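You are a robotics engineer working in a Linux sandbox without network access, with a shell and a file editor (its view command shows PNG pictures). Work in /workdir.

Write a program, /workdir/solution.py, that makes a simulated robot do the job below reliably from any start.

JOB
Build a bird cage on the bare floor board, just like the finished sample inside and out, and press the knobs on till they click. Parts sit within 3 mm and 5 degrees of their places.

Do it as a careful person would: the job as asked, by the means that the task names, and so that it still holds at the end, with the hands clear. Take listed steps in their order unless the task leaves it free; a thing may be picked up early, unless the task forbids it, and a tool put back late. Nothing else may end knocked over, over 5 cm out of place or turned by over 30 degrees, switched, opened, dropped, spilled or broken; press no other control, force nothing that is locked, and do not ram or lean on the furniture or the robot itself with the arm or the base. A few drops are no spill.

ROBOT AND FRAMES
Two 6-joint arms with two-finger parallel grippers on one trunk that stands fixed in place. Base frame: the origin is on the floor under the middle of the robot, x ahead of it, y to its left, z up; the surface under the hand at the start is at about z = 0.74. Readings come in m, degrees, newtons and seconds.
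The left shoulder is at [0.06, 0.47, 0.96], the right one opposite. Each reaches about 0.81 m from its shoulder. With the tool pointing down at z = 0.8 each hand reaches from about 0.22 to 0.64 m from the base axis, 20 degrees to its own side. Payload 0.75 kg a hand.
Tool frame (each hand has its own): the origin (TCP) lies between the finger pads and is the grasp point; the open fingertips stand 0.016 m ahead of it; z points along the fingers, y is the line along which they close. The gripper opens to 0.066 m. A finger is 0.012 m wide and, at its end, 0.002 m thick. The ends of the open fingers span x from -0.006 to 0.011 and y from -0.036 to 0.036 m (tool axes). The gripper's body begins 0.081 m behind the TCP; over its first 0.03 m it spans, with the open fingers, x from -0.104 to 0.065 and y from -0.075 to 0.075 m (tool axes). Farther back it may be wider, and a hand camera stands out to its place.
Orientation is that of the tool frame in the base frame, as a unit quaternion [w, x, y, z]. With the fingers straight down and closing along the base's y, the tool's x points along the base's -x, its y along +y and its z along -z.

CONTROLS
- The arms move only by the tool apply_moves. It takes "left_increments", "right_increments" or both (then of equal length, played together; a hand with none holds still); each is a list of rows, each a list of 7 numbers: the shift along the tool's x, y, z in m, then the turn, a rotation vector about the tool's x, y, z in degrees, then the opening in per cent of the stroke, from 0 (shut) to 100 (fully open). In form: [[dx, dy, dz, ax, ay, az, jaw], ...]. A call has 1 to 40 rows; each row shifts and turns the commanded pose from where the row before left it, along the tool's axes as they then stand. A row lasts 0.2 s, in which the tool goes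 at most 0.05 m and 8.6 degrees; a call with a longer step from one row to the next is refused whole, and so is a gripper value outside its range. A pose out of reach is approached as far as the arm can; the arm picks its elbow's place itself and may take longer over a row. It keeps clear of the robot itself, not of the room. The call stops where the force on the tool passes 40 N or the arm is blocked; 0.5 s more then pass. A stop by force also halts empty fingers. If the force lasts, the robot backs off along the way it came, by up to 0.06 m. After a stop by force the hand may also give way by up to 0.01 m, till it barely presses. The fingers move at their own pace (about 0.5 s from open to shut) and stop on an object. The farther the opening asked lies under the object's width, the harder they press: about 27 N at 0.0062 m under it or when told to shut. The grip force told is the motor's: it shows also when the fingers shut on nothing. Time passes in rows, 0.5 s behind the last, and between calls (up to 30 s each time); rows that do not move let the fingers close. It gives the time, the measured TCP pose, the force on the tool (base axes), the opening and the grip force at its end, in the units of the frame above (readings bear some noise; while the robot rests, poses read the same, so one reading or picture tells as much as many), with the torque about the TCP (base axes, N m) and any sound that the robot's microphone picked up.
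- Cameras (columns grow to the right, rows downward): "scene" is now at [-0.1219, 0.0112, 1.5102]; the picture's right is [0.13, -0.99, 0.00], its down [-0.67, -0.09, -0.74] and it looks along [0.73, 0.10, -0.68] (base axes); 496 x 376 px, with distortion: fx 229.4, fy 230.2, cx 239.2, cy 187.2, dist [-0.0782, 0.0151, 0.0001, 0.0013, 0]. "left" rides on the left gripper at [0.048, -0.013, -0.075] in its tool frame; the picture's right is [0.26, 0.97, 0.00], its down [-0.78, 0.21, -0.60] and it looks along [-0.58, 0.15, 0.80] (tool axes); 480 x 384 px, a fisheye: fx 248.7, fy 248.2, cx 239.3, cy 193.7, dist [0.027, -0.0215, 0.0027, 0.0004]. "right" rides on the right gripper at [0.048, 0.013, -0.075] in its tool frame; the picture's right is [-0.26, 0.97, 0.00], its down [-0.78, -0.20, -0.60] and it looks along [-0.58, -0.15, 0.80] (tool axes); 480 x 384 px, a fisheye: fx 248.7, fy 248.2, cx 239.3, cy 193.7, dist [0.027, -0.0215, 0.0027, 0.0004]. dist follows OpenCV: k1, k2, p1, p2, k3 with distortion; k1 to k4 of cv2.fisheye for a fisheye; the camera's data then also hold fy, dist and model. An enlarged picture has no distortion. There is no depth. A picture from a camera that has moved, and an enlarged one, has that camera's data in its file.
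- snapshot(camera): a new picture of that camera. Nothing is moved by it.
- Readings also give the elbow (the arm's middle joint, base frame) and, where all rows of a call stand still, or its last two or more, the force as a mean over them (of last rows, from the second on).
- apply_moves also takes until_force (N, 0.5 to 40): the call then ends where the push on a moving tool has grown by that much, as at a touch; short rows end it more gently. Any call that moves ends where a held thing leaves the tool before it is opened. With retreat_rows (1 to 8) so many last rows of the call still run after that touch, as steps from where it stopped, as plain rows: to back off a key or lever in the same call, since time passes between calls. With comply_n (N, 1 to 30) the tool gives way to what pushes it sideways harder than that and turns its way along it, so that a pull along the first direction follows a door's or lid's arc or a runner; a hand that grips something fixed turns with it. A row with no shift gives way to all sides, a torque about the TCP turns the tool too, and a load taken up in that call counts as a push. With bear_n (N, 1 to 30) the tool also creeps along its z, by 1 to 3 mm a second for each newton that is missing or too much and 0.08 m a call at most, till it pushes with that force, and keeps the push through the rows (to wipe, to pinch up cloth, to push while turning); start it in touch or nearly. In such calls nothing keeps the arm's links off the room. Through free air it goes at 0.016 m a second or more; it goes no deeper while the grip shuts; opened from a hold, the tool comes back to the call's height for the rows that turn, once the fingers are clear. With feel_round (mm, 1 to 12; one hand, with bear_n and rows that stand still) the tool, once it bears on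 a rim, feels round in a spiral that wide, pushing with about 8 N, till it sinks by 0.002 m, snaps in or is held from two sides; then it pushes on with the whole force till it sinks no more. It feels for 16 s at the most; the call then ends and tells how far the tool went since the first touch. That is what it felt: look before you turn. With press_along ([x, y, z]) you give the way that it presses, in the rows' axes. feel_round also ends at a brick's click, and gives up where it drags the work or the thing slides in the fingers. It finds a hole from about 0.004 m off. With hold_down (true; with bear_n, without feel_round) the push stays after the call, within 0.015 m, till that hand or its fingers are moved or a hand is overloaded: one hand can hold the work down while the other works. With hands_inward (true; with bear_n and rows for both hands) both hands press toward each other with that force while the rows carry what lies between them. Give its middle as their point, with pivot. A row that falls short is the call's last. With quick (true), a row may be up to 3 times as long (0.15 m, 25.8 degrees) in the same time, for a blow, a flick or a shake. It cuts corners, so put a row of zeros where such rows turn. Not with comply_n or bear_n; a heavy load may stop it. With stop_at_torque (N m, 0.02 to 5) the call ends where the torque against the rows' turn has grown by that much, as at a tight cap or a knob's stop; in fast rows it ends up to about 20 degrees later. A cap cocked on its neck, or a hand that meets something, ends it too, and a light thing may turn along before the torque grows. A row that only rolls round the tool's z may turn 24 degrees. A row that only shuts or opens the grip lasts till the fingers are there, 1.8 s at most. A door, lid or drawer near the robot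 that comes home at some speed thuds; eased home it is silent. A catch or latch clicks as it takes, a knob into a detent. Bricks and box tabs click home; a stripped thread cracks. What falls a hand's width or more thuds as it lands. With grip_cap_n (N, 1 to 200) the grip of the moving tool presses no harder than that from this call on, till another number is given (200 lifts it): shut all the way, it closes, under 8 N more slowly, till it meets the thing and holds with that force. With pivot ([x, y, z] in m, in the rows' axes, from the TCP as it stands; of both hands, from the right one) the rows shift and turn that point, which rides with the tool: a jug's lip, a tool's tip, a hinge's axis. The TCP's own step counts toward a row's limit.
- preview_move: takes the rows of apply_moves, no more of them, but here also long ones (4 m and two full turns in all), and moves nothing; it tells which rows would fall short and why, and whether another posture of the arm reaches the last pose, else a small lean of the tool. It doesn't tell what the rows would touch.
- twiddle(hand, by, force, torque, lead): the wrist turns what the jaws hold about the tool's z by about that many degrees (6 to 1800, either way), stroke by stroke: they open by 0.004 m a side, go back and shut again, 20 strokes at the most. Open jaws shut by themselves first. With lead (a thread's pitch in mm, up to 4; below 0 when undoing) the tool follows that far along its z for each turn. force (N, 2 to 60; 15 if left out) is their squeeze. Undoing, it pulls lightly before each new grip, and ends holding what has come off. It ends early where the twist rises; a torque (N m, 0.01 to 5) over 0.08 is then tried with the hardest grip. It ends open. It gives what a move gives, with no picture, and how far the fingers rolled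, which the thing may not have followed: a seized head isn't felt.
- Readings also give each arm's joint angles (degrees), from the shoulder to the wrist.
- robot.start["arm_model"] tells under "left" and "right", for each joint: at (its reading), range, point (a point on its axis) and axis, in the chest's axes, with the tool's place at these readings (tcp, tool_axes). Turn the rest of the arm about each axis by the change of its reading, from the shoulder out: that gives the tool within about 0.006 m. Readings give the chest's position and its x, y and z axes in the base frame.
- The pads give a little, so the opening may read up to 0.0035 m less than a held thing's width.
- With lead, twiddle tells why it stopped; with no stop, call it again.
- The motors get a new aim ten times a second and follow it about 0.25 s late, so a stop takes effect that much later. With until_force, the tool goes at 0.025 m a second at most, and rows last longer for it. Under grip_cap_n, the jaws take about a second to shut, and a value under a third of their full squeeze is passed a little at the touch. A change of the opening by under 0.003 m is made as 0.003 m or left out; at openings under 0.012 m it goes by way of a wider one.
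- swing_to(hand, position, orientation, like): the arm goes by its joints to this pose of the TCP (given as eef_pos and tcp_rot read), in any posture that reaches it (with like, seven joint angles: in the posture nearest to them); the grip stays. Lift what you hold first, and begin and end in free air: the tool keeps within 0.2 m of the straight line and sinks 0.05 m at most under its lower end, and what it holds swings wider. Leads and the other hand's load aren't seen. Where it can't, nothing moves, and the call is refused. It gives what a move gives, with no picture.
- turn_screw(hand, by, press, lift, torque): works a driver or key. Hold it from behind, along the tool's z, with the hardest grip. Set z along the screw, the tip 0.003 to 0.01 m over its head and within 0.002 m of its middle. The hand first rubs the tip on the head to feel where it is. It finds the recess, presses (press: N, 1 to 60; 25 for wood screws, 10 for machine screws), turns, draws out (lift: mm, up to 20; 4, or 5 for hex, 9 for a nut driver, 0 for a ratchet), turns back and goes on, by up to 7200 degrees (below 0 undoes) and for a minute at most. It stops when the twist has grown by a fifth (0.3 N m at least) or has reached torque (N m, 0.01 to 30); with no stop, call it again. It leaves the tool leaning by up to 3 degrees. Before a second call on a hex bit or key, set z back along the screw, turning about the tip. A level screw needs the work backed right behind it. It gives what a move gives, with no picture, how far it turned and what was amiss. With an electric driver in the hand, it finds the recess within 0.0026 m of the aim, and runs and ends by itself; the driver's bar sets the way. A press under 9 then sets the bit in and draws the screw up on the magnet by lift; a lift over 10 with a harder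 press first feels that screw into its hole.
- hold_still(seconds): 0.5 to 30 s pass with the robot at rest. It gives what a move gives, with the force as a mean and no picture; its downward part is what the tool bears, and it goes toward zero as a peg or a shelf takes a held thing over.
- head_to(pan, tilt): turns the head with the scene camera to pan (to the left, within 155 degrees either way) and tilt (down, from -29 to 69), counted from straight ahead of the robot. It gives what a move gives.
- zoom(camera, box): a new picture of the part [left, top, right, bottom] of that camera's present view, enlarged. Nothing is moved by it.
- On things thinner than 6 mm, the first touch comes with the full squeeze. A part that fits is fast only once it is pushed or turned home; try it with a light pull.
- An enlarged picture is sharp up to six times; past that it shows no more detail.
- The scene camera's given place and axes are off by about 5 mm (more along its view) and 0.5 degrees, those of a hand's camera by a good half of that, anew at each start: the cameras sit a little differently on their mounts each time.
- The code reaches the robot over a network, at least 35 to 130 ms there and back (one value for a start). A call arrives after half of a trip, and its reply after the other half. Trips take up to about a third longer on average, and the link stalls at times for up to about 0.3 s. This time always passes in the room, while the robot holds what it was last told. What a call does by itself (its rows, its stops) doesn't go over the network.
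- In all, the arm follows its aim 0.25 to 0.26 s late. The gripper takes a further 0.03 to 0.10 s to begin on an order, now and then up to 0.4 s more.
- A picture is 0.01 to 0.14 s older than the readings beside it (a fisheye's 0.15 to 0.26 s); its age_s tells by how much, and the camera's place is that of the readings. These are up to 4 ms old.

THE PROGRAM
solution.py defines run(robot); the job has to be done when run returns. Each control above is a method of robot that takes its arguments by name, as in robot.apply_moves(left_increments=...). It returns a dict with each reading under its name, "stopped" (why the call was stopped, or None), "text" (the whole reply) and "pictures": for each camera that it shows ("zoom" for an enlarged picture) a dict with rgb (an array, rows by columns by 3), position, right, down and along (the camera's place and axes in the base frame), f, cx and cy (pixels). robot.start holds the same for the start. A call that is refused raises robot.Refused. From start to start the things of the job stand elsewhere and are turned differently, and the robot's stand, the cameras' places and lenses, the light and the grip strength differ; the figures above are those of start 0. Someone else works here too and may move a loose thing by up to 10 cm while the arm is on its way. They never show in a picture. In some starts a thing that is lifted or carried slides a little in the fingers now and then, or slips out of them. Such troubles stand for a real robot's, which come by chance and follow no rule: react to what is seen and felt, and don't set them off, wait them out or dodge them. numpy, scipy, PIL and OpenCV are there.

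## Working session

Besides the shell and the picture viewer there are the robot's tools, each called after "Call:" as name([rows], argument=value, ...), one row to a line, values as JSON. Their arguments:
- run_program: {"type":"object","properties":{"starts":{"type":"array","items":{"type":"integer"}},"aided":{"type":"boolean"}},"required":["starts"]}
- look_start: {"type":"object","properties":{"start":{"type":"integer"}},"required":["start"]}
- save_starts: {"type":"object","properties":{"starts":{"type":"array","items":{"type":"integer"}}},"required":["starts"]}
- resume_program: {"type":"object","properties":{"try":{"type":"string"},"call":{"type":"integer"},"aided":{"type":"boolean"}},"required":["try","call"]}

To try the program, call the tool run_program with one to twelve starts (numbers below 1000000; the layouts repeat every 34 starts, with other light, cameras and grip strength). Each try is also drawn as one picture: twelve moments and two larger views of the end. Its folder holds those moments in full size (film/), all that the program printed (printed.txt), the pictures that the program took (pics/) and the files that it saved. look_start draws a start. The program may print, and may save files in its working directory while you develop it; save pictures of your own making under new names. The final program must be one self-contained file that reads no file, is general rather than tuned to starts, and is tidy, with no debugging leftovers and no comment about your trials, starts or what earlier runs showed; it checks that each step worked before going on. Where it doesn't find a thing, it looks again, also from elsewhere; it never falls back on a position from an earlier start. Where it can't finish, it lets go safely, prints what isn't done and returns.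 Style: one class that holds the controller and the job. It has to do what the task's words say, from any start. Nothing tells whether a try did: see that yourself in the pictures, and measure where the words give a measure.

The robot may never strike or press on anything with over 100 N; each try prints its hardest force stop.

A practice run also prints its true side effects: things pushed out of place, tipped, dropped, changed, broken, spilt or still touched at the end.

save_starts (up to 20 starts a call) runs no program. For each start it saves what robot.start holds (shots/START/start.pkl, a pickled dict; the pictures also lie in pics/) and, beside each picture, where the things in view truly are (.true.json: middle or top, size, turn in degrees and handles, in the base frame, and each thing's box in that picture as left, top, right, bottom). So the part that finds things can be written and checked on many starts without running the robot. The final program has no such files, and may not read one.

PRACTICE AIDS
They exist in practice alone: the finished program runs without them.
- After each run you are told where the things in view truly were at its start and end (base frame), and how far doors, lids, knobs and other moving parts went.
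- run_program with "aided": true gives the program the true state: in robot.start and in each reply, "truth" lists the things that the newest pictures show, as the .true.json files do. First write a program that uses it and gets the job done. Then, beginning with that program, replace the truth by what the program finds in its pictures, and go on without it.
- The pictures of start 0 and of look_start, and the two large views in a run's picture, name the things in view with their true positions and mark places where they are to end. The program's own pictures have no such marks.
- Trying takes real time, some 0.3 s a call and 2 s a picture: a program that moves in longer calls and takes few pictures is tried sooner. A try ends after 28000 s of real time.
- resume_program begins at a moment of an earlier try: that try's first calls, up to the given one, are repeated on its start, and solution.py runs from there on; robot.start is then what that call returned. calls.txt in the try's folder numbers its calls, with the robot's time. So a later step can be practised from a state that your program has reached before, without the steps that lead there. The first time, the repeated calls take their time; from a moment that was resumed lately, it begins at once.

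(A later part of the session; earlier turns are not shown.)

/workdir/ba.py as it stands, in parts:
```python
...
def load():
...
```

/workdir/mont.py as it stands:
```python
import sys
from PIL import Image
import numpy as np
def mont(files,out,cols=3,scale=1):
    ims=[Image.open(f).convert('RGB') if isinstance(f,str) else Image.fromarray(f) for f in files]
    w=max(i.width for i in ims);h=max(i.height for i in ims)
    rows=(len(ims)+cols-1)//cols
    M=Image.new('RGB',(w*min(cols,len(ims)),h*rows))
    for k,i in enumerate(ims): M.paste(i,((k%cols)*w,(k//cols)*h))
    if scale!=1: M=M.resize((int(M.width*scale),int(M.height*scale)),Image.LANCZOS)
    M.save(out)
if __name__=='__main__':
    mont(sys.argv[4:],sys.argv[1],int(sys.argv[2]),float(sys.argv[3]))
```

```bash
cd /workdir && cat src/c_vision.py src/d_arm.py dev.py
```

```text
# ---------------------------------------------------------------- fitting shapes to pictures

# Each stuff's hue as (log red/green, log blue/green): over-exposed, pale and deep, and the leeway round these.
HUES = {GREEN: ([(-0.10, -0.12), (-0.17, -0.19), (-0.25, -0.27)], 0.045),
        BROWN: ([(0.15, -0.26), (0.39, -0.33), (0.66, -0.68)], 0.07),
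        PALE: ([(-0.02, -0.25), (0.17, -0.40), (0.22, -0.65)], 0.07),
        RED: ([(0.35, -0.11), (0.72, -0.14), (1.08, -0.28)], 0.10),
        TEAL: ([(-0.25, -0.06), (-0.45, -0.09), (-0.70, -0.10)], 0.07),
        DARK: ([(-0.04, -0.10), (-0.04, -0.10), (-0.04, 0.04)], 0.04)}
TABLE_HUE = np.array([-0.20, -0.22])


def hue_distances():
    """A table of how many leeways each hue lies from each stuff, for plain and for over-exposed pixels."""
    grid = np.stack(np.meshgrid(*[np.arange(-128, 128) / 80] * 2, indexing="ij"), -1)
    table = np.zeros((2, 256, 256, 8), np.float32)
    for stuff, (corners, leeway) in HUES.items():
        washed, plain = [np.linalg.norm(grid[:, :, None] - np.linspace(a, b, 16), axis=-1).min(-1) / leeway
                         for a, b in zip(corners, corners[1:])]
        table[0, ..., stuff], table[1, ..., stuff] = plain, np.minimum(plain, washed)
    return table


HUE_DISTANCES = hue_distances()


def project(lens, points):
    """Pixels of points that are given in the camera's frame."""
    x, y, z = np.atleast_2d(points).T
    k = lens.get("dist")
    if lens.get("model") == "fisheye":
        r = np.hypot(x, y) + 1e-12
        t = np.arctan2(r, z)
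        gain = t * (1 + k[0] * t ** 2 + k[1] * t ** 4 + k[2] * t ** 6 + k[3] * t ** 8) / r
        x, y = x * gain, y * gain
    else:
        x, y = x / np.maximum(z, 1e-3), y / np.maximum(z, 1e-3)
        if lens.get("model") == "radial":
            r = x * x + y * y
            gain = 1 + k[0] * r + k[1] * r * r
            x, y = (x * gain + 2 * k[2] * x * y + k[3] * (r + 2 * x * x),
                    y * gain + k[2] * (r + 2 * y * y) + 2 * k[3] * x * y)
    return np.stack([lens["f"] * x + lens["cx"], lens.get("fy", lens["f"]) * y + lens["cy"]], 1)


def sight_lines(view, uv):
    """The rays through pixels, in the base frame."""
    lens = view.lens
    matrix = np.array([[lens["f"], 0, lens["cx"]], [0, lens.get("fy", lens["f"]), lens["cy"]], [0, 0, 1]])
    undo = cv2.fisheye.undistortPoints if lens.get("model") == "fisheye" else cv2.undistortPoints
    plain = undo(np.asarray(uv, float).reshape(-1, 1, 2), matrix, np.array(lens.get("dist", np.zeros(4)), float))
    return unit(np.c_[plain.reshape(-1, 2), np.ones(len(plain))]) @ world(view.camera)[:3, :3].T


def pixels(view, points):
    return project(view.lens, apply(inv(world(view.camera)), np.atleast_2d(points)))


def hues(colours):
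    logs = np.log(colours + 4.0)
    return logs[..., [0, 2]] - logs[..., 1:2]


def likeness(colours, tint):
    """How well each colour goes with each stuff, from 0 to 1, along a new last axis."""
    level = colours.max(-1)
    index = np.clip(np.rint((hues(colours) - tint) * 80) + 128, 0, 255).astype(int)
    far = HUE_DISTANCES[(level > 235).astype(int), index[..., 0], index[..., 1]] / (0.9 + 12 / (level[..., None] + 8))
    like = 1 / (1 + np.square(far * far / 4))
    like[..., DARK] *= level < 150
    return like


def colour_cast(view):
    """How the table's hue in a picture differs from the usual one; None if too little of it shows."""
    colours = cv2.blur(view.rgb, (5, 5))[2::6, 2::6]
    rows, columns = np.indices(colours.shape[:2]) * 6 + 2
    rays, eye = sight_lines(view, np.c_[columns.ravel(), rows.ravel()]), world(view.camera)[:3, 3]
    spots = eye + rays * ((TABLE_Z - eye[2]) / np.minimum(rays[:, 2:], -0.01))
    colours = colours.reshape(-1, 3)
    hue = hues(colours)
    table = (np.abs(spots[:, 0] - 0.55) < 0.25) & (np.abs(spots[:, 1]) < 0.5) & (np.abs(colours[:, 1] - 140) < 90)
    table &= (hue[:, 0] < -0.04) & (hue[:, 1] < -0.08) & (hue.sum(1) < -0.24) & (hue.sum(1) > -0.65)
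    return np.median(hue[table], 0) - TABLE_HUE if table.sum() > 100 else None


def cast(things, eye, rays):
    """What rays from the eye meet first: depth, stuff, tone, normal and the thing's number."""
    depth = np.where(rays[:, 2] < -0.05, (TABLE_Z - eye[2]) / np.minimum(rays[:, 2], -0.05), 9.0) + 0.02
    stuff, tone = np.full(len(rays), ANY), np.ones(len(rays))
    normal, owner = np.tile(UP, (len(rays), 1)), np.full(len(rays), -1)
    for number, thing in enumerate(things):
        T = world(thing)
        start, ways = (eye - T[:3, 3]) @ T[:3, :3], rays @ T[:3, :3]
        for part in thing.shape.pieces:
            towards = part.middle - start
            outside = towards @ towards - part.half @ part.half
            near = ways @ towards > (np.sqrt(outside) if outside > 0 else -9)
            near = np.flatnonzero(near & (owner == number) if part.cut else near)
            if not len(near):
                continue
            slope = ways[near] @ part.planes[:, :3].T + 1e-15
            reach = -(part.planes[:, :3] @ start + part.planes[:, 3]) / slope
            ins, outs = np.where(slope < 0, reach, -np.inf), np.where(slope > 0, reach, np.inf)
            enter, leave = ins.max(1), outs.min(1)
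            if part.cut:
                hit = (enter < depth[near] + 1e-6) & (depth[near] < leave)
                found, faces = leave[hit], -part.planes[outs[hit].argmin(1), :3]
            else:
                hit = (enter < leave) & (enter > 0) & (enter < depth[near])
                found, faces = enter[hit], part.planes[ins[hit].argmax(1), :3]
            hit = near[hit]
            depth[hit], normal[hit], owner[hit] = found, faces @ T[:3, :3].T, number
            stuff[hit], tone[hit] = part.stuff, part.tone
    return SimpleNamespace(depth=depth, stuff=stuff, tone=tone * (1 + 0.25 * normal[:, 2]), normal=normal, owner=owner)


def outline(view, thing, gap):
    """Points along a thing's edges that face the camera, some pixels apart, with the edges' directions."""
    T = world(thing)
    eye = apply(inv(T), world(view.camera)[:3, 3])
    ends = []
    for part in thing.shape.pieces:
        a, b, first, second = part.edges.transpose(1, 0, 2)
        facing = [np.sum(n * (eye - a), 1) > 0 for n in (first, second)]
        sharp = (np.sum(first * second, 1) < 0.8) & (part.stuff != DARK)
        shows = sharp if part.cut else (facing[0] != facing[1]) | (sharp & facing[0])
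        ends.append(part.edges[shows & (part.stuff != ROUGH), :2])
    a, b = np.concatenate(ends).transpose(1, 0, 2)
    ray = (a + b) / 2 - eye
    span = np.minimum(length(np.cross(b - a, ray)) / np.sum(ray * ray, 1) * view.lens["f"], 1500)
    total = np.cumsum(span)
    along = np.arange(gap / 2, span.sum(), gap)
    edge = np.searchsorted(total, along)
    part = (total[edge] - along) / span[edge]
    return apply(T, a[edge] + (b - a)[edge] * part[:, None]), unit(b - a)[edge] @ T[:3, :3].T


def in_picture(view, points, margin=4):
    eye = world(view.camera)
    uv = pixels(view, points)
    inside = np.all((uv > margin) & (uv < np.array(view.rgb.shape[1::-1]) - 1 - margin), 1)
    return inside & (unit(points - eye[:3, 3]) @ eye[:3, 2] > 0.5)


def edge_marks(view, things, targets, most=600):
    """The targets' edge points that ought to show in the picture, with the stuff on either side of each."""
    eye = world(view.camera)[:3, 3]
    found = []
    for number, thing in enumerate(targets):
        points, ways = outline(view, thing, 3.0)
        keep = np.flatnonzero(in_picture(view, points)) if len(points) else np.zeros(0, int)
        keep = keep[::1 + len(keep) // most]
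        found.append((points[keep], ways[keep], np.full(len(keep), number)))
    points, ways, target = map(np.concatenate, zip(*found))
    if not len(points):
        return None
    depth, across, uv = length(points - eye), unit(np.cross(points - eye, ways)), pixels(view, points)
    tangent = unit(pixels(view, points + 1e-5 * ways) - uv)
    normal = tangent[:, ::-1] * (1, -1)
    gain = np.sum((pixels(view, points + 1e-5 * across) - uv) * normal, 1) / 1e-5
    step = across / np.where(np.abs(gain) < 1, 1, gain)[:, None]
    hits = cast(things, eye, unit(np.concatenate([points + k * step for k in (-1.5, 1.5, -0.05, 0.05)]) - eye))
    left, right, inner, outer = [SimpleNamespace(**{key: value[k * len(points):(k + 1) * len(points)]
                                                    for key, value in vars(hits).items()}) for k in range(4)]
    seen = (np.abs(inner.depth - depth) < 0.0015) | (np.abs(outer.depth - depth) < 0.0015)
    seen &= np.minimum(inner.depth, outer.depth) > depth - 0.0015
    same, contrast = left.stuff == right.stuff, np.log(right.tone / left.tone)
    seen &= ~same | (np.sum(left.normal * right.normal, 1) < 0.8) | (np.abs(contrast) > 0.2) \
        | (np.abs(left.depth - right.depth) > 0.02)
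    seen &= np.minimum(left.stuff, right.stuff) < DARK
    for side in (left, right):
        seen &= (side.stuff != ROUGH) | (side.depth > depth + 0.01)
    if not seen.any():
        return None
    return SimpleNamespace(view=view, points=points[seen], push=(across * gain[:, None])[seen], uv=uv[seen],
                           tangent=tangent[seen], normal=normal[seen], target=target[seen], contrast=contrast[seen],
                           sides=np.stack([left.stuff, right.stuff])[:, seen] % ROUGH)


def find_edges(marks, reach):
    """Score each pixel within reach across each mark as the edge that the mark stands for."""
    view, rows = marks.view, np.arange(len(marks.uv))
    offsets = np.arange(-reach - 3, reach + 4)
    line = marks.uv[:, None] + offsets[:, None] * marks.normal[:, None]
    profile = sum(cv2.remap(view.rgb, (line + k * marks.tangent[:, None]).astype(np.float32), None, cv2.INTER_LINEAR,
                            borderMode=cv2.BORDER_REPLICATE) for k in (-1.3, 0, 1.3)) / 3
    change = (profile[:, 2:] - profile[:, :-2]) / (profile[:, 2:] + profile[:, :-2] + 50).mean(2, keepdims=True)
    light = change.mean(2)
    strength = np.sqrt(light ** 2 + 3 * change.var(2))
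    before, peak, after = strength[:, 1:-3], strength[:, 2:-2], strength[:, 3:-1]
    score = np.clip((peak - 0.012) / (peak + 0.03), 0, 1) * (peak >= before) * (peak > after)
    like, same = likeness(profile, view.camera.tint), (marks.sides[0] == marks.sides[1])[:, None]
    for own, rival, window in ((*marks.sides, slice(1, -5)), (*marks.sides[::-1], slice(5, -1))):
        unlike = 1 - np.where(rival == DARK, 0.5, 0.8)[:, None] * like[rows, :, rival] * ~same
        score *= np.where((own == ANY)[:, None], unlike, like[rows, :, own])[:, window]
    wrong_way = (light[:, 2:-2] * marks.contrast[:, None] < 0) & (np.abs(marks.contrast[:, None]) > 0.25)
    marks.score = score * np.where(same, np.where(wrong_way, 0.15, 0.6), 1.0)
    marks.place = offsets[3:-3] + 0.5 * (after - before) / np.maximum(2 * peak - after - before, 1e-6) * (score > 0)


def sensitivity(belief, marks, targets):
    """Pixels that each mark moves across its edge for each of the belief's entries."""
    rates = np.hstack([marks.push, np.cross(marks.points, marks.push)])
    out, camera = np.zeros((len(rates), len(belief.cov))), leverage(belief, marks.view.camera)
    for number, thing in enumerate(targets):
        out[marks.target == number] = rates[marks.target == number] @ (leverage(belief, thing) - camera)
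    return out


def best_guess(J, score, chance):
    """The step, within the deviations, that lays most marks on edges: a narrowing random search."""
    reach = score.shape[1] // 2
    pick = chance.permutation(len(J))[:350]
    J, score = J[pick], score[pick]
    size, axes = np.linalg.svd(J / np.sqrt(len(J)), full_matrices=False)[1:]
    axes, size = axes[size > 0.5][:9].T, size[size > 0.5][:9]
    if not len(size):
        return np.zeros(J.shape[1])
    moves, rows = (J @ axes).astype(np.float32), np.arange(len(J)) * (2 * reach + 3)
    tries, blur = 1.3 * chance.standard_normal((2500, len(size))), max(size.max() / 4, 1.0)
    tries[0] = 0
    while True:
        width = int(2 * blur)
        kernel = -0.5 * (np.arange(-width, width + 1)[None] / blur) ** 2
        field = np.exp(ndimage.grey_dilation(np.log(score + 1e-4), structure=kernel, mode="constant", cval=-9))
        field = np.pad(field, ((0, 0), (1, 1))).ravel()
        at = np.clip(np.rint(tries.astype(np.float32) @ moves.T).astype(int) + reach + 1, 0, 2 * reach + 2)
        best = tries[np.argsort(0.002 * np.sum(tries ** 2, 1) - field[rows + at].mean(1))[:25]]
        if blur <= 0.8:
            return axes @ best[0]
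        jitter = chance.standard_normal((1000, len(size))) * np.minimum(blur / size, 0.7)
        tries = np.vstack([best, np.tile(best, (40, 1)) + jitter * chance.uniform(0.2, 1, (1000, 1))])
        blur = max(blur * 0.65, 0.8)


def shares(marks, targets):
    """Weights that keep one target in one picture from counting for more than some dozens of marks."""
    group = np.concatenate([k * len(targets) + m.target for k, m in enumerate(marks)])
    return np.minimum(1, 60 / np.bincount(group)[group])


def fit(belief, views, things, targets):
    """Update the belief so that the targets' edges lie on those in the pictures; tell how well each one matches."""
    values, axes = np.linalg.eigh(belief.cov)
    root = (axes * np.sqrt(np.abs(values)))[:, values > 1e-13]
    starts = remember(belief)[0]
    past, information = np.zeros(root.shape[1]), np.eye(root.shape[1])
    for stage, blurs in (("search", (1.5, 1.0)), ("wide", (2.5, 1.8, 1.2, 1.0)), ("close", (1.0, 0.8, 0.7, 0.7))):
        marks = [m for m in (edge_marks(view, things, targets) for view in views) if m]
        if not marks:
            break
        J = np.vstack([sensitivity(belief, m, targets) for m in marks]) @ root
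        reach = {"wide": 7, "close": 4}.get(stage) or int(np.clip(3 * np.percentile(length(J), 85), 5, 90))
        for m in marks:
            find_edges(m, reach)
        score, place = np.vstack([m.score for m in marks]), np.vstack([m.place for m in marks])
        step = best_guess(J, score, np.random.default_rng(0)) if stage == "search" else np.zeros(len(past))
        share, rows = shares(marks, targets), np.arange(len(J))
        for blur in blurs:
            nearness = score * np.exp(-0.5 * ((place - (J @ step)[:, None]) / blur) ** 2)
            chosen = nearness.argmax(1)
            weight = nearness[rows, chosen] * share / blur ** 2
            information = J.T @ (J * weight[:, None]) + np.eye(len(past))
            step = np.linalg.solve(information, J.T @ (weight * place[rows, chosen]) - past)
        past = past + step
        for (thing, start), twist in zip(starts, (root @ past).reshape(-1, 6)):
            thing.local = start @ pose(twist[:3], rot(twist[3:]))
    belief.cov = root @ np.linalg.solve(information, root.T)
    result = SimpleNamespace(match={}, count={}, strain=float(length(past)))
    for number, thing in enumerate(targets):
        hits = [((m.score > 0.1) & (np.abs(m.place) < 1.3)).any(1)[m.target == number] for m in marks]
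        hits = np.concatenate(hits + [np.zeros(0)])
        result.count[thing.name], result.match[thing.name] = len(hits), hits.sum() / (len(hits) + 3)
    return result


def unexplained(view, things):
    """The picture's likeness to each stuff, but for what the known things and the robot cover."""
    rows, columns = np.indices(view.rgb[::3, ::3].shape[:2]) * 3 + 1
    rays = sight_lines(view, np.c_[columns.ravel(), rows.ravel()])
    stuff = cast(things, world(view.camera)[:3, 3], rays).stuff.reshape(rows.shape)
    like = likeness(cv2.blur(view.rgb, (2, 2)), view.camera.tint)
    for kind in (BROWN, PALE, RED, TEAL):
        known = np.kron(ndimage.binary_dilation(stuff == kind), np.ones((3, 3), bool))
        like[..., kind] *= 1 - 0.8 * known[:like.shape[0], :like.shape[1]]
    return like


def likely_poses(view, like, group, rest, region, chance, count=4):
    """Poses on the table, the likeliest first, in which a group of things falls on pixels of its own colours.

    The group rides on its first thing, which rests in the given way; region holds the limits of x and y.
    """
    parts = [(part, rest @ inv(world(group[0])) @ world(thing)) for thing in group for part in thing.shape.pieces
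             if not part.cut and part.stuff != ROUGH]
    areas = np.array([part.area for part, _ in parts])
    drawn = [parts[k] for k in chance.choice(len(parts), 160, p=areas / areas.sum())]
    points = np.array([apply(T, chance.dirichlet(np.full(len(part.points), 0.25)) @ part.points) for part, T in drawn])
    stuff = np.array([part.stuff for part, _ in drawn])
    main = np.bincount(stuff).argmax()
    rows, columns = np.nonzero(like[..., main] > 0.5)
    if not len(rows):
        return []
    eye, size = world(view.camera), np.ptp(points, axis=0).max()
    pick, anchor = chance.integers(len(rows), size=20000), points[chance.choice(np.flatnonzero(stuff == main), 20000)]
    rays = sight_lines(view, np.c_[columns[pick], rows[pick]])
    spots = eye[:3, 3] + rays * (anchor[:, 2:] - eye[2, 3]) / np.minimum(rays[:, 2:], -0.01)
    turn = chance.uniform(-np.pi, np.pi, len(pick))
    place = spots[:, :2] @ (1, 1j) - np.exp(1j * turn) * (anchor[:, :2] @ (1, 1j))
    tries = np.c_[place.real, place.imag, turn]
    tries = tries[np.all((tries[:, :2] > region[0]) & (tries[:, :2] < region[1]), 1)][:4000]
    for blur in (0.05, 0.025, 0.012, 0.006):
        if not len(tries):
            return []
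        level = tries[:, :1] + 1j * tries[:, 1:2] + np.exp(1j * tries[:, 2:]) * (points[:, :2] @ (1, 1j))
        uv = pixels(view, np.c_[level.real.ravel(), level.imag.ravel(), np.tile(points[:, 2], len(tries))])
        spread = max(blur * size * view.lens["f"] / np.median(length(spots - eye[:3, 3])), 0.5)
        field = np.pad(cv2.GaussianBlur(like, (0, 0), spread), ((1, 1), (1, 1), (0, 0)))
        u, v = np.clip(np.rint(uv + 1), 0, np.array(field.shape[1::-1]) - 1).astype(int).T
        worth = field[v, u, np.tile(stuff, len(tries))].reshape(len(tries), -1).mean(1)
        best = []
        while len(best) < 3 * count and worth.max() > 0.15:
            best.append(tries[worth.argmax()])
            apart = tries - best[-1]
            worth[(length(apart[:, :2]) < 0.15 * size + 0.01) & (np.cos(apart[:, 2]) > (0.85 if size > 0.05 else -2))] = 0
        best = np.reshape(best, (-1, 3))
        jitter = chance.standard_normal((100 * len(best), 3)) * (size, size, 2) * 1.2 * blur
        tries = np.vstack([best, np.tile(best, (100, 1)) + jitter])
    return [flat(x, y, 0, turn / DEG) @ rest for x, y, turn in best[:count]]


# ---------------------------------------------------------------- the arms' kinematics

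JOINT_AXES = (2, 1, 1, 2, 1, 2)
LINKS = (shift(), shift(), shift(0.06, 0, 0.3), shift(0, 0, 0.2), shift(0, 0, 0.1), shift())
LINK_KINDS = (None, "upper arm", "forearm", "wrist", "knuckle", None)
TOOL = shift(0, 0, 0.2)
JOINT_LIMITS = np.array([(-175, -104, 2, -175, -105, -175), (175, 70, 178, 175, 126, 175)])
# Each link's mass (kg) and where it lies.
MASSES = ((0, (0, 0, 0)), (0.8, (0.02, 0, 0.2)), (0.32, (0, 0, 0.1)), (0.41, (0, 0, 0.05)), (0.12, (0, 0, 0.045)),
          (0.85, (-0.015, 0, 0.1)))
# Degrees that each joint gives per N m, and that it trails by friction without load and per N m.
SOFTNESS = np.array([(0.15, 0.15, 0.11, 0.4, 0.4, 0.4), (0.12, 0.2, 0.15, 0.2, 0.13, 0.22), (0, 0.08, 0.07, 0, 0.3, 0)])


def chain(shoulder, joints):
    """The poses of the six links and the tool, along the third axis from the end."""
    joints, T, out = np.asarray(joints, float), shoulder, []
    for k, (link, axis) in enumerate(zip(LINKS, JOINT_AXES)):
        T = T @ link @ about(axis, joints[..., k])
        out.append(T)
    return np.stack(out + [T @ TOOL], -3)


def joint_rates(links, point):
    """How a turn of each joint by one radian moves the point (rows 0 to 2) and turns it (rows 3 to 5)."""
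    axes = np.array([links[k, :3, axis] for k, axis in enumerate(JOINT_AXES)])
    return np.hstack([np.cross(axes, point - links[:6, :3, 3]), axes]).T


def gravity_torques(links):
    torques = np.zeros(6)
    for k, (mass, place) in enumerate(MASSES):
        torques[:k + 1] -= 9.81 * mass * joint_rates(links, apply(links[k], place))[2, :k + 1]
    return torques


def postures(shoulder, tools):
    """Both sets of joint angles, with the elbow up, for each tool pose; NaN where it is out of reach."""
    T = inv(shoulder) @ tools
    wrist = T[..., :3, 3] - TOOL[2, 3] * T[..., :3, 2]
    upper, lean = np.hypot(0.06, 0.3), np.arctan2(0.06, 0.3)
    cosine = (np.sum(wrist * wrist, -1) - upper ** 2 - 0.09) / (0.6 * upper)
    bend = np.where(np.abs(cosine) < 1, np.arccos(np.clip(cosine, -1, 1)), np.nan)
    waist = np.arctan2(wrist[..., 1], wrist[..., 0]) / DEG
    lift = (np.arctan2(length(wrist[..., :2]), wrist[..., 2]) - lean
            - np.arctan2(0.3 * np.sin(bend), upper + 0.3 * np.cos(bend))) / DEG
    elbow = (bend + lean) / DEG
    M = about(1, -lift - elbow) @ about(2, -waist) @ T
    return np.stack([np.stack([waist, lift, elbow, np.arctan2(s * M[..., 1, 2], s * M[..., 0, 2]) / DEG,
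                               s * np.arccos(np.clip(M[..., 2, 2], -1, 1)) / DEG,
                               np.arctan2(s * M[..., 2, 1], -s * M[..., 2, 0]) / DEG], -1) for s in (1, -1)], -2)


def awkwardness(joints):
    """Small for an easy posture, growing toward a stretched arm, a straight wrist and the joints' ends."""
    room = np.minimum(joints - JOINT_LIMITS[0], JOINT_LIMITS[1] - joints).min(-1)
    elbow, wrist = joints[..., 2], np.abs(joints[..., 4])
    cost = (np.maximum(55 - elbow, 0) / 20) ** 2 + (np.maximum(30 - wrist, 0) / 15) ** 2 \
        + (np.maximum(20 - room, 0) / 12) ** 2 + (joints[..., 3] / 120) ** 2 + (joints[..., 5] / 300) ** 2 \
        + 0.7 * (joints[..., 4] < 0)
    return np.where((room > 4) & (elbow > 23) & (wrist > 7), cost, np.inf)


def boxes_of(things, base=None):
    """The poses and half sizes of the things' boxes, in the base frame or as seen from the given pose."""
    if not things:
        return np.zeros((0, 4, 4)), np.zeros((0, 3))
    poses = np.concatenate([world(thing) @ thing.shape.middles for thing in things])
    return poses if base is None else inv(base) @ poses, np.concatenate([thing.shape.halves for thing in things])


def least_gaps(poses, halves, obstacles, table=True, enough=0.04):
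    """For each row of box poses, the least gap to the obstacles' boxes and to the table."""
    gaps = np.full(len(poses), enough)
    if table:
        gaps = np.minimum(gaps, (poses[..., 2, 3] - np.sum(np.abs(poses[..., 2, :3]) * halves, -1)).min(1) - TABLE_Z)
    middles, radii = poses[..., :3, 3], length(halves) + enough
    pairs = [np.zeros((0, 3), int)]
    for k, (T, half) in enumerate(zip(*obstacles)):
        near = np.argwhere(length(np.maximum(np.abs((middles - T[:3, 3]) @ T[:3, :3]) - half, 0)) < radii)
        pairs.append(np.c_[near, np.full(len(near), k)])
    row, box, other = np.concatenate(pairs).T
    if len(row):
        np.minimum.at(gaps, row, box_gaps(poses[row, box], halves[box], obstacles[0][other], obstacles[1][other]))
    return gaps


import pickle,sys,time,glob,json
for f in ['a_geom','b_shapes','c_vision','d_arm']: exec(open(f'/workdir/src/{f}.py').read())
from lay import layout
from mont import mont
np.set_printoptions(precision=2,suppress=True,linewidth=200)
exec(open('/workdir/dev_old.py').read().split('np.set_printoptions')[1].split('\n',1)[1])
def draw(view,things,targets,scale=2,reach=4):
    im=cv2.resize(view.lens['rgb'],None,fx=scale,fy=scale,interpolation=cv2.INTER_CUBIC)
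    m=edge_marks(view,things,targets,most=3000)
    if m:
        find_edges(m,reach);ok=((m.score>.1)&(np.abs(m.place)<1.3)).any(1)
        for p,o in zip(m.uv,ok):
            c=(p+.5)*scale-.5
            cv2.circle(im,(int(c[0]*16),int(c[1]*16)),12,(0,255,255) if o else (255,0,255),-1,cv2.LINE_AA,4)
    return im
def draw_boxes(im,view,things,scale,col=(255,255,0)):
    for T,h in zip(*boxes_of(things)):
        C=np.array(list(itertools.product(*zip(-h,h))))
        for i in range(8):
            for j in(1,2,4):
                if not i&j:
                    X=apply(T,np.linspace(C[i],C[i|j],8));k=in_picture(view,X,-200)
                    if k.all(): cv2.polylines(im,[(((pixels(view,X)+.5)*scale-.5)*16).astype(np.int32)],False,col,1,cv2.LINE_AA,4)
    return im
```

```bash
cd /workdir && cat dev_old.py lay.py src/kin.py; cat solution.py | tail -40; python3 -c "
import pickle
s=pickle.load(open('shots/0/start.pkl','rb'))
for k,v in s.items():
    if k=='pictures':
        for c,p in v.items(): print(c,{a:(b if a!='rgb' else b.shape) for a,b in p.items()})
    elif k!='text': print(k,str(v)[:600])
"; ls shots/0 shots/0/pics; head -c 1800 shots/0/pics/*scene*.true.json
```

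```text
import pickle,sys,time,glob,json
for f in ['a_geom','b_shapes','c_vision']: exec(open(f'/workdir/src_old/{f}.py').read())
from lay import layout
from mont import mont
np.set_printoptions(precision=2,suppress=True,linewidth=200)
def cam_T(p): return pose(p['position'],Rotation.from_matrix(np.array([p['right'],p['down'],p['along']],float).T).as_matrix())
def tcp(r,h): return pose(r[h+'_eef_pos'],Rotation.from_quat(r[h+'_tcp_rot'],scalar_first=True).as_matrix())
def truth_things(s):
    L=layout(s);T={}
    def F(t,dz): return flat(t['centre'][0],t['centre'][1],dz,t['yaw'])
    T['board']=frame('board',F(L['cage floor board'][0],.76)@shift(0,.009),kind='board')
    P=L['cage post'];c=np.mean([t['centre'] for t in P+L['bird perch']],0);yaw=heading(np.array(P[3]['centre'])-L['bird perch'][0]['centre'])
    R=T['post rack']=frame('post rack',flat(c[0],c[1],.76,yaw),kind='post rack')
    T['perch']=frame('perch',shift(-.1),R,'perch')
    for i in range(4): T[f'post{i}']=frame(f'post{i}',shift(-.05+.05*i),R,'post')
    W=L['short cage wall']+L['cage door wall']+L['long cage wall'];c=np.mean([t['centre'] for t in W],0);yaw=heading(np.array(W[3]['centre'])-W[0]['centre'])-90
    R=T['wall rack']=frame('wall rack',flat(c[0],c[1],.748,yaw),kind='wall rack')
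    for i,k in enumerate(['short wall','short wall','door wall','long wall']): T[f'wall{i}']=frame(f'wall{i}',shift(0,-.105+.07*i),R,k)
    T['roof']=frame('roof',F(L['cage roof'][0],.74+ROOF_THICKNESS*MM),kind='roof')
    T['cup']=frame('cup',F(L['seed cup'][0],.74),kind='cup')
    for i,t in enumerate(L['corner knob']): T[f'knob{i}']=frame(f'knob{i}',F(t,.7505)@about(1,90)@shift(0,0,-.0135),kind='knob')
    return T
def mkview(p,cam):
    v=SimpleNamespace(lens=p,camera=cam,rgb=p['rgb'].astype(np.float32))
    if not hasattr(cam,'tint'):
        t=colour_cast(v);cam.tint=np.zeros(2) if t is None else t
    return v
def draw(view,things,targets,scale=2,reach=4):
    im=cv2.resize(view.lens['rgb'],None,fx=scale,fy=scale,interpolation=cv2.INTER_CUBIC)
    m=edge_marks(view,things,targets,reach,most=3000)
    if m:
        ok=((m.score>.12)&(np.abs(m.place)<1.3)).any(1)
        for p,o,h in zip(m.uv,ok,m.hidden):
            c=(p+.5)*scale-.5
            cv2.circle(im,(int(c[0]*16),int(c[1]*16)),18,(0,255,255) if o else (90,90,255) if h else (255,0,255),-1,cv2.LINE_AA,4)
    return im
def pics(run):
    "[(camera, picture, readings)]"
    out=[]
    for name,k,r,P,last,t in pickle.load(open(f'/workdir/runs/{run}/log.pkl','rb')):
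        if P: out.append((k['camera'],list(P.values())[0],last))
    return out
def ortho(view,T,xr,yr,res,grid=5):
    "picture of the plane z=0 of T; xr,yr in mm; res px/mm"
    xs=np.arange(xr[0],xr[1],1/res);ys=np.arange(yr[1],yr[0],-1/res);X,Y=np.meshgrid(xs,ys)
    uv=pixels(view,apply(T,np.c_[X.ravel(),Y.ravel(),0*X.ravel()]*MM)).reshape(*X.shape,2).astype(np.float32)
    im=cv2.remap(view.lens['rgb'],uv,None,cv2.INTER_CUBIC);ov=im.copy()
    for x in range(int(np.ceil(xr[0]/grid))*grid,int(xr[1]),grid):
        u=int(round((x-xr[0])*res));cv2.line(ov,(u,0),(u,im.shape[0]),(0,255,255),1);cv2.putText(im,str(x),(u+1,10),0,.35,(255,255,255))
    for y in range(int(np.ceil(yr[0]/grid))*grid,int(yr[1]),grid):
        u=int(round((yr[1]-y)*res));cv2.line(ov,(0,u),(im.shape[1],u),(0,255,255),1);cv2.putText(im,str(y),(0,u-1),0,.35,(255,255,255))
    return cv2.addWeighted(im,.75,ov,.25,0)
def edges1d(view,T,a,b,w=1.0,th=3):
    "positions (mm) of the edges along a->b in plane T"
    a=np.array(a,float);b=np.array(b,float);n=int(np.linalg.norm(b-a)/.05);t=np.linspace(0,1,n)[:,None];d=unit(b-a);m=np.array([-d[1],d[0]])
    pr=0
    for k in np.linspace(-w,w,9):
        p=a+(b-a)*t+k*m;uv=pixels(view,apply(T,np.c_[p,0*t]*MM))
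        pr=pr+cv2.remap(view.rgb,uv[None].astype(np.float32),None,cv2.INTER_CUBIC)[0]/9
    px=np.linalg.norm(uv[-1]-uv[0])/n
    g=np.linalg.norm(ndimage.gaussian_filter1d(pr,.7/px,axis=0,order=1),axis=1)/px
    i=np.flatnonzero((g[1:-1]>g[2:])&(g[1:-1]>=g[:-2])&(g[1:-1]>th))+1;k=np.argmax(np.abs(d))
    return ' '.join('%.2f(%d)'%(p[j,k]-w*m[k],g[j]) for j in i)
import json,pickle,numpy as np
def layout(s):
    T={}
    for c in ['scene','left','right']:
        for t in json.load(open(f'/workdir/shots/{s%34}/pics/000_{c}.true.json'))['things']:
            T[(t['name'],tuple(t['centre']))]=t
    by={}
    for (n,c),t in T.items(): by.setdefault(n,[]).append(t)
    return by
import numpy as np, cv2, pickle, time
from scipy.spatial.transform import Rotation as Rot
def rot(v): return cv2.Rodrigues(np.asarray(v,float))[0]
def rotvec(R): return Rot.from_matrix(R).as_rotvec()
def Rx(a): return rot([a,0,0])
def Ry(a): return rot([0,a,0])
def Rz(a): return rot([0,0,a])
def pose(R=None,p=(0,0,0)):
    T=np.eye(4)
    if R is not None: T[:3,:3]=R
    T[:3,3]=p
    return T
def inv(T): return pose(T[:3,:3].T,-T[:3,:3].T@T[:3,3])
D=np.pi/180
def tool_R(az,pitch,roll=0):
    "az: heading, pitch: below horizontal (90 = down)"
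    return Rz(az*D)@Ry((90+pitch)*D)@Rz(roll*D)
SH={'left':np.array([.06,.47,.96]),'right':np.array([.06,-.47,.96])}
SG={'left':-1,'right':1}
def fk(h,q):
    s=SG[h];q=np.radians(q)
    R=Rz(s*q[0])@Ry(q[1]);e=SH[h]+R@[.06,0,.3]
    R=R@Ry(q[2]);w=e+R@[0,0,.3]
    R=R@Rz(s*q[3])@Ry(q[4])@Rz(s*q[5])
    return pose(R,w+R@[0,0,.2])
class Dev:
    def __init__(s,robot):
        s.r=robot;s.last=robot.start;s.log=[];s.cmd={h:s.read(h) for h in SH};s.jaw={h:100 for h in SH};s.t0=time.time()
    def call(s,name,**k):
        t=time.time()
        r=getattr(s.r,name)(**k)
        if 'left_eef_pos' in r: s.last=r
        s.log.append((name,k,{a:b for a,b in r.items() if a!='pictures'},r.get('pictures'),{a:b for a,b in s.last.items() if a not in('pictures','text')},time.time()-t))
        return r
    def read(s,h):
        q=s.last[h+'_tcp_rot']
        return pose(Rot.from_quat(q,scalar_first=True).as_matrix(),s.last[h+'_eef_pos'])
    def swing(s,h,T,**k):
        r=s.call('swing_to',hand=h,position=T[:3,3].tolist(),orientation=Rot.from_matrix(T[:3,:3]).as_quat(scalar_first=True).tolist(),**k)
        s.cmd[h]=T.copy();return r
    def move(s,h,T,jaw=None,step=.03,turn=7,extra=0,**k):
        if jaw is not None: s.jaw[h]=jaw
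        A=s.cmd[h];w=rotvec(A[:3,:3].T@T[:3,:3]);d=T[:3,3]-A[:3,3]
        n=int(max(1,np.ceil(np.linalg.norm(d)/step),np.ceil(np.linalg.norm(w)/D/turn)))
        rows=[[*((A[:3,:3]@rot(w*i/n)).T@d/n),*(w/n/D),s.jaw[h]] for i in range(n)]+[[0]*6+[s.jaw[h]]]*extra
        r=s.call('apply_moves',**{h+'_increments':[[float(x) for x in a] for a in rows]},**k)
        s.cmd[h]=T.copy();return r
    def err(s,h):
        T=s.read(h);C=s.cmd[h]
        return np.round((T[:3,3]-C[:3,3])*1e3,1),np.round(rotvec(T[:3,:3]@C[:3,:3].T)/D,2)
    def save(s): pickle.dump(s.log,open('log.pkl','wb'))
def cam_T(p): return pose(np.array([p['right'],p['down'],p['along']],float).T,p['position'])
def proj_raw(p,X,T=None):
    T=cam_T(p) if T is None else T
    c=(np.atleast_2d(X)-T[:3,3])@T[:3,:3]
    if p.get('model')=='fisheye':
        r=np.hypot(c[:,0],c[:,1])+1e-12;t=np.arctan2(r,c[:,2]);k=p['dist']
        g=t*(1+k[0]*t**2+k[1]*t**4+k[2]*t**6+k[3]*t**8)/r
        x,y=c[:,0]*g,c[:,1]*g
    else:
        x,y=c[:,0]/c[:,2],c[:,1]/c[:,2]
        if p.get('model')=='radial':
            k=p['dist'];r=x*x+y*y;g=1+k[0]*r+k[1]*r*r
            x,y=x*g+2*k[2]*x*y+k[3]*(r+2*x*x),y*g+k[2]*(r+2*y*y)+2*k[3]*x*y
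    return np.stack([p['f']*x+p['cx'],p.get('fy',p['f'])*y+p['cy']],1)
def zoom_at(d,cam,X,half):
    p=d.r.start['pictures'][cam]
    if cam=='scene': T=cam_T(p)
    else:
        s=d.r.start
        T0=pose(Rot.from_quat(s[cam+'_tcp_rot'],scalar_first=True).as_matrix(),s[cam+'_eef_pos'])
        T=d.read(cam)@inv(T0)@cam_T(p)
    u,v=proj_raw(p,X,T)[0];H,W=p['rgb'].shape[:2]
    u=np.clip(u,half,W-half);v=np.clip(v,half,H-half)
    return d.call('zoom',camera=cam,box=[int(u-half),int(v-half),int(u+half),int(v+half)])
def settle(d,h,T,n=3,**k):
    d.move(h,T,**k)
    for i in range(n):
        M=d.read(h);C=d.cmd[h].copy()
        if np.linalg.norm(T[:3,3]-M[:3,3])<.001: break
        C[:3,3]+=T[:3,3]-M[:3,3]
        d.move(h,C)
    print('settle',h,np.round((d.read(h)[:3,3]-T[:3,3])*1e3,1),d.err(h),d.last['stopped'])
L1=np.hypot(.06,.3);A1=np.arctan2(.06,.3)
def ik(h,T,near):
    s=SG[h];w=T[:3,3]-.2*T[:3,2]-SH[h];r=np.hypot(w[0],w[1]);L=np.linalg.norm(w)
    c=(L*L-L1*L1-.09)/(2*L1*.3)
    if abs(c)>1: return None
    b=np.arccos(c);az=np.arctan2(w[1],w[0])
    q1=np.arctan2(r,w[2])-np.arctan2(.3*np.sin(b),L1+.3*np.cos(b))-A1;q2=b+A1
    M=(Rz(az)@Ry(q1+q2)).T@T[:3,:3];out=[]
    for f in(1,-1):
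        q4=f*np.arccos(np.clip(M[2,2],-1,1));q3=np.arctan2(f*M[1,2],f*M[0,2]);q5=np.arctan2(f*M[2,1],-f*M[2,0])
        out.append(np.degrees([s*az,q1,q2,s*q3,q4,s*q5]))
    return min(out,key=lambda q:np.abs(q-near).sum())
def joints(r,h):
    from scipy.optimize import least_squares
    q0=np.array(r[h+'_joint angles'])[[0,1,3,4,5,6]];Rm=Rot.from_quat(r[h+'_tcp_rot'],scalar_first=True).as_matrix()
    def f(q):
        T=fk(h,q);e=SH[h]+Rz(SG[h]*q[0]*D)@Ry(q[1]*D)@[.06,0,.3]
        return np.r_[(q-q0)/.03,(T[:3,3]-r[h+'_eef_pos'])/1e-4,(e-r[h+'_elbow'])/1e-4,rotvec(T[:3,:3]@Rm.T)/1e-3]
    return least_squares(f,q0).x
    for f in(1,-1):
        q4=f*np.arccos(np.clip(M[2,2],-1,1));q3=np.arctan2(f*M[1,2],f*M[0,2]);q5=np.arctan2(f*M[2,1],-f*M[2,0])
        out.append(np.degrees([s*az,q1,q2,s*q3,q4,s*q5]))
    return min(out,key=lambda q:np.abs(q-near).sum())
def joints(r,h):
    from scipy.optimize import least_squares
    q0=np.array(r[h+'_joint angles'])[[0,1,3,4,5,6]];Rm=Rot.from_quat(r[h+'_tcp_rot'],scalar_first=True).as_matrix()
    def f(q):
        T=fk(h,q);e=SH[h]+Rz(SG[h]*q[0]*D)@Ry(q[1]*D)@[.06,0,.3]
        return np.r_[(q-q0)/.03,(T[:3,3]-r[h+'_eef_pos'])/1e-4,(e-r[h+'_elbow'])/1e-4,rotvec(T[:3,:3]@Rm.T)/1e-3]
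    return least_squares(f,q0).x
def run(robot):
    d=Dev(robot);rng=np.random.default_rng(2);aim={};out=[]
    def go(paths,tag):
        k={}
        for h,P in paths.items():
            rows=[];A=fk(h,aim[h])
            for q in P:
                B=fk(h,q);E=inv(A)@B;rows.append([*map(float,E[:3,3]),*map(float,rotvec(E[:3,:3])/D),100.]);A=B
            k[h+'_increments']=rows;aim[h]=np.array(P[-1])
        r=d.call('apply_moves',**k)
        out.append((tag,{h:np.array(P) for h,P in paths.items()},{a:b for a,b in r.items() if a not in('pictures','text')}))
    for post,(p,az,pitch) in enumerate([((.42,.05,1.03),-45,62),((.4,.3,.98),-20,88)]):
        for h in SH:
            s=-SG[h];T=pose(tool_R(az*s,pitch),[p[0],(p[1]+.07)*s,p[2]]);aim[h]=ik(h,T,np.array([30,0,90,0,60,0]));q=aim[h]
            d.swing(h,T,like=[q[0],q[1],0,*q[2:]])
        base={h:aim[h].copy() for h in SH}
        for i in range(24):   # medium moves, various speeds
            n=int(rng.choice([2,4,10]));go({h:np.linspace(aim[h],base[h]+rng.uniform(-1.3,1.3,6)*[1,1,1,2,2,2]*(1 if n==2 else 1.5)*.7,n+1)[1:] for h in SH},('rand',post,n))
        for rep in range(2):
          go({h:np.linspace(aim[h],base[h]-2*(1-2*rep),7)[1:] for h in SH},('back',post))
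          go({h:np.linspace(aim[h],base[h],5)[1:] for h in SH},('fwd',post))
          for i in range(10): go({h:[aim[h]+.06*(1-2*rep)] for h in SH},('creep',post,rep))
        for i in range(10):   # run-up
            e={h:base[h]+rng.uniform(-.3,.3,6) for h in SH};amp=np.array([.7,2.2,1.6,1.3,1.3,1.3])*[1,-1,1,1,1,1]
            go({h:[e[h]-amp*f for f in(.5,1,1,.75,.5,.25,.1,0)] for h in SH},('runup',post))
        for i in range(10):   # dither
            e={h:base[h]+rng.uniform(-.3,.3,6) for h in SH};amp=np.array([.5,1.3,.9,.9,.9,.9])*[1,-1,1,1,1,1]
            go({h:[e[h]+amp*(-1)**k*(1-k/12) for k in range(13)] for h in SH},('dither',post))
    pickle.dump(out,open('fr.pkl','wb'))
stopped None
time_s 0.0
left_eef_pos [0.3516, 0.225, 1.0358]
left_tcp_rot [-0.006, 0.002, 1.0, 0.006]
left_force [-0.3, -0.1, 0.4]
left_torque [-0.01, -0.02, 0.0]
left_gripper_width 0.0659
left_grasp_force 0.1
left_joint angles [40.0, 4.9, 0.0, 88.6, 0.0, 87.5, 39.8]
left_elbow [0.1252, 0.415, 1.2542]
right_eef_pos [0.3261, -0.1338, 1.036]
right_tcp_rot [-0.005, -0.002, 1.0, -0.005]
right_force [-0.2, 0.8, 0.1]
right_torque [-0.01, 0.0, 0.04]
right_gripper_width 0.0659
right_grasp_force 0.1
right_joint angles [51.6, 14.3, 0.0, 75.7, 0.1, 90.9, 51.4]
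right_elbow [0.1421, -0.367, 1.2359]
chest position [-0.0002, 0.0, 0.9599]
chest axes [[1.0, 0.0, 0.0], [0.0, 1.0, 0.0], [0.0, 0.0, 1.0]]
head pan, tilt [7.5, 42.5]
scene {'position': array([-0.1219,  0.0112,  1.5102]), 'right': array([ 0.13  , -0.9915,  0.    ]), 'down': array([-0.67  , -0.0879, -0.7372]), 'along': array([ 0.7309,  0.0959, -0.6757]), 'f': 229.4, 'cx': 239.2, 'cy': 187.2, 'fy': 230.2, 'dist': array([-0.0782,  0.0151,  0.0001,  0.0013,  0.    ]), 'model': 'radial', 'age_s': 0.029, 'rgb': (376, 496, 3)}
right {'position': array([ 0.2784, -0.1208,  1.1101]), 'right': array([ 0.2536,  0.9673, -0.012 ]), 'down': array([ 0.7819, -0.1976,  0.5914]), 'along': array([ 0.5696, -0.1593, -0.8064]), 'f': 248.7, 'cx': 239.3, 'cy': 193.7, 'fy': 248.2, 'dist': array([ 0.027 , -0.0215,  0.0027,  0.0004]), 'model': 'fisheye', 'age_s': 0.227, 'rgb': (384, 480, 3)}
left {'position': array([0.3042, 0.2121, 1.1105]), 'right': array([-0.2518,  0.9676,  0.0155]), 'down': array([0.7834, 0.1944, 0.5904]), 'along': array([ 0.5683,  0.1608, -0.807 ]), 'f': 248.7, 'cx': 239.3, 'cy': 193.7, 'fy': 248.2, 'dist': array([ 0.027 , -0.0215,  0.0027,  0.0004]), 'model': 'fisheye', 'age_s': 0.17, 'rgb': (384, 480, 3)}
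arm_model {'left': {'at': [40.05, 4.9, 0.0, 88.6, -0.01, 87.52, 39.81], 'range': [[-175.0, 175.0], [-104.0, 70.0], [0.0, 0.0], [2.0, 178.0], [-175.0, 175.0], [-105.0, 126.0], [-175.0, 175.0]], 'point': [[0.06, 0.47, -0.048], [0.06, 0.47, 0.0], [0.06, 0.47, 0.0], [0.125, 0.4153, 0.2938], [0.2779, 0.2869, 0.2816], [0.3543, 0.2227, 0.2755], [0.3528, 0.2239, 0.1708]], 'axis': [[0.0, 0.0, -1.0], [0.6434, 0.7655, 0.0], [0.0, 0.0, 0.0], [0.6434, 0.7655, 0.0], [-0.7641, 0.6422, 0.061], [0.6434, 0.7655, 0.0001], [0.0136, -0.0116, 0.9998]], 'slides': [False, False, False, False, False, False, False], 'tcp': [0.35
shots/0:
pics
start.pkl

shots/0/pics:
000_left.json
000_left.png
000_left.true.json
000_right.json
000_right.png
000_right.true.json
000_scene.json
000_scene.png
000_scene.true.json
{"time_s": 0.0, "things": [{"name": "cage floor board", "centre": [0.523, 0.126, 0.75], "size": [0.25, 0.188, 0.02], "yaw": 91.0, "tilt": 0, "foot_top_z": [0.74, 0.76], "box": [197, 196, 261, 236]}, {"name": "cage post", "centre": [0.352, -0.177, 0.84], "size": [0.02, 0.02, 0.187], "yaw": -89.0, "tilt": 0, "foot_top_z": [0.747, 0.934], "box": [303, 224, 318, 257]}, {"name": "cage post", "centre": [0.353, -0.227, 0.84], "size": [0.02, 0.02, 0.187], "yaw": -89.0, "tilt": 0, "foot_top_z": [0.747, 0.934], "box": [316, 225, 334, 258]}, {"name": "cage post", "centre": [0.354, -0.277, 0.84], "size": [0.02, 0.02, 0.187], "yaw": -89.0, "tilt": 0, "foot_top_z": [0.747, 0.934], "box": [330, 227, 350, 259]}, {"name": "cage post", "centre": [0.355, -0.327, 0.84], "size": [0.02, 0.02, 0.187], "yaw": -89.0, "tilt": 0, "foot_top_z": [0.747, 0.934], "box": [343, 228, 365, 261]}, {"name": "short cage wall", "centre": [0.458, 0.393, 0.822], "size": [0.124, 0.006, 0.149], "yaw": -68.0, "tilt": 0, "foot_top_z": [0.748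, 0.897], "box": [143, 192, 182, 223]}, {"name": "short cage wall", "centre": [0.523, 0.42, 0.822], "size": [0.124, 0.006, 0.149], "yaw": -68.0, "tilt": 0, "foot_top_z": [0.748, 0.897], "box": [144, 182, 181, 208]}, {"name": "cage door wall", "centre": [0.587, 0.446, 0.822], "size": [0.204, 0.01, 0.149], "yaw": -68.0, "tilt": 0, "foot_top_z": [0.748, 0.897], "box": [135, 173, 188, 201]}, {"name": "long cage wall", "centre": [0.652, 0.472, 0.822], "size": [0.204, 0.006, 0.149], "yaw": -68.0, "tilt": 0, "foot_top_z": [0.748, 0.897], "box": [136, 160, 186, 191]}, {"name": "bird perch", "centre": [0.351, -0.127, 0.788], "size": [0.02, 0.1, 0.083], "yaw": -89.0, "tilt": 0, "foot_top_z": [0.747, 0.83], "box": [289, 231, 297, 256]}, {"name": "seed cup", "centre": [0.439, -0.093, 0.756
```

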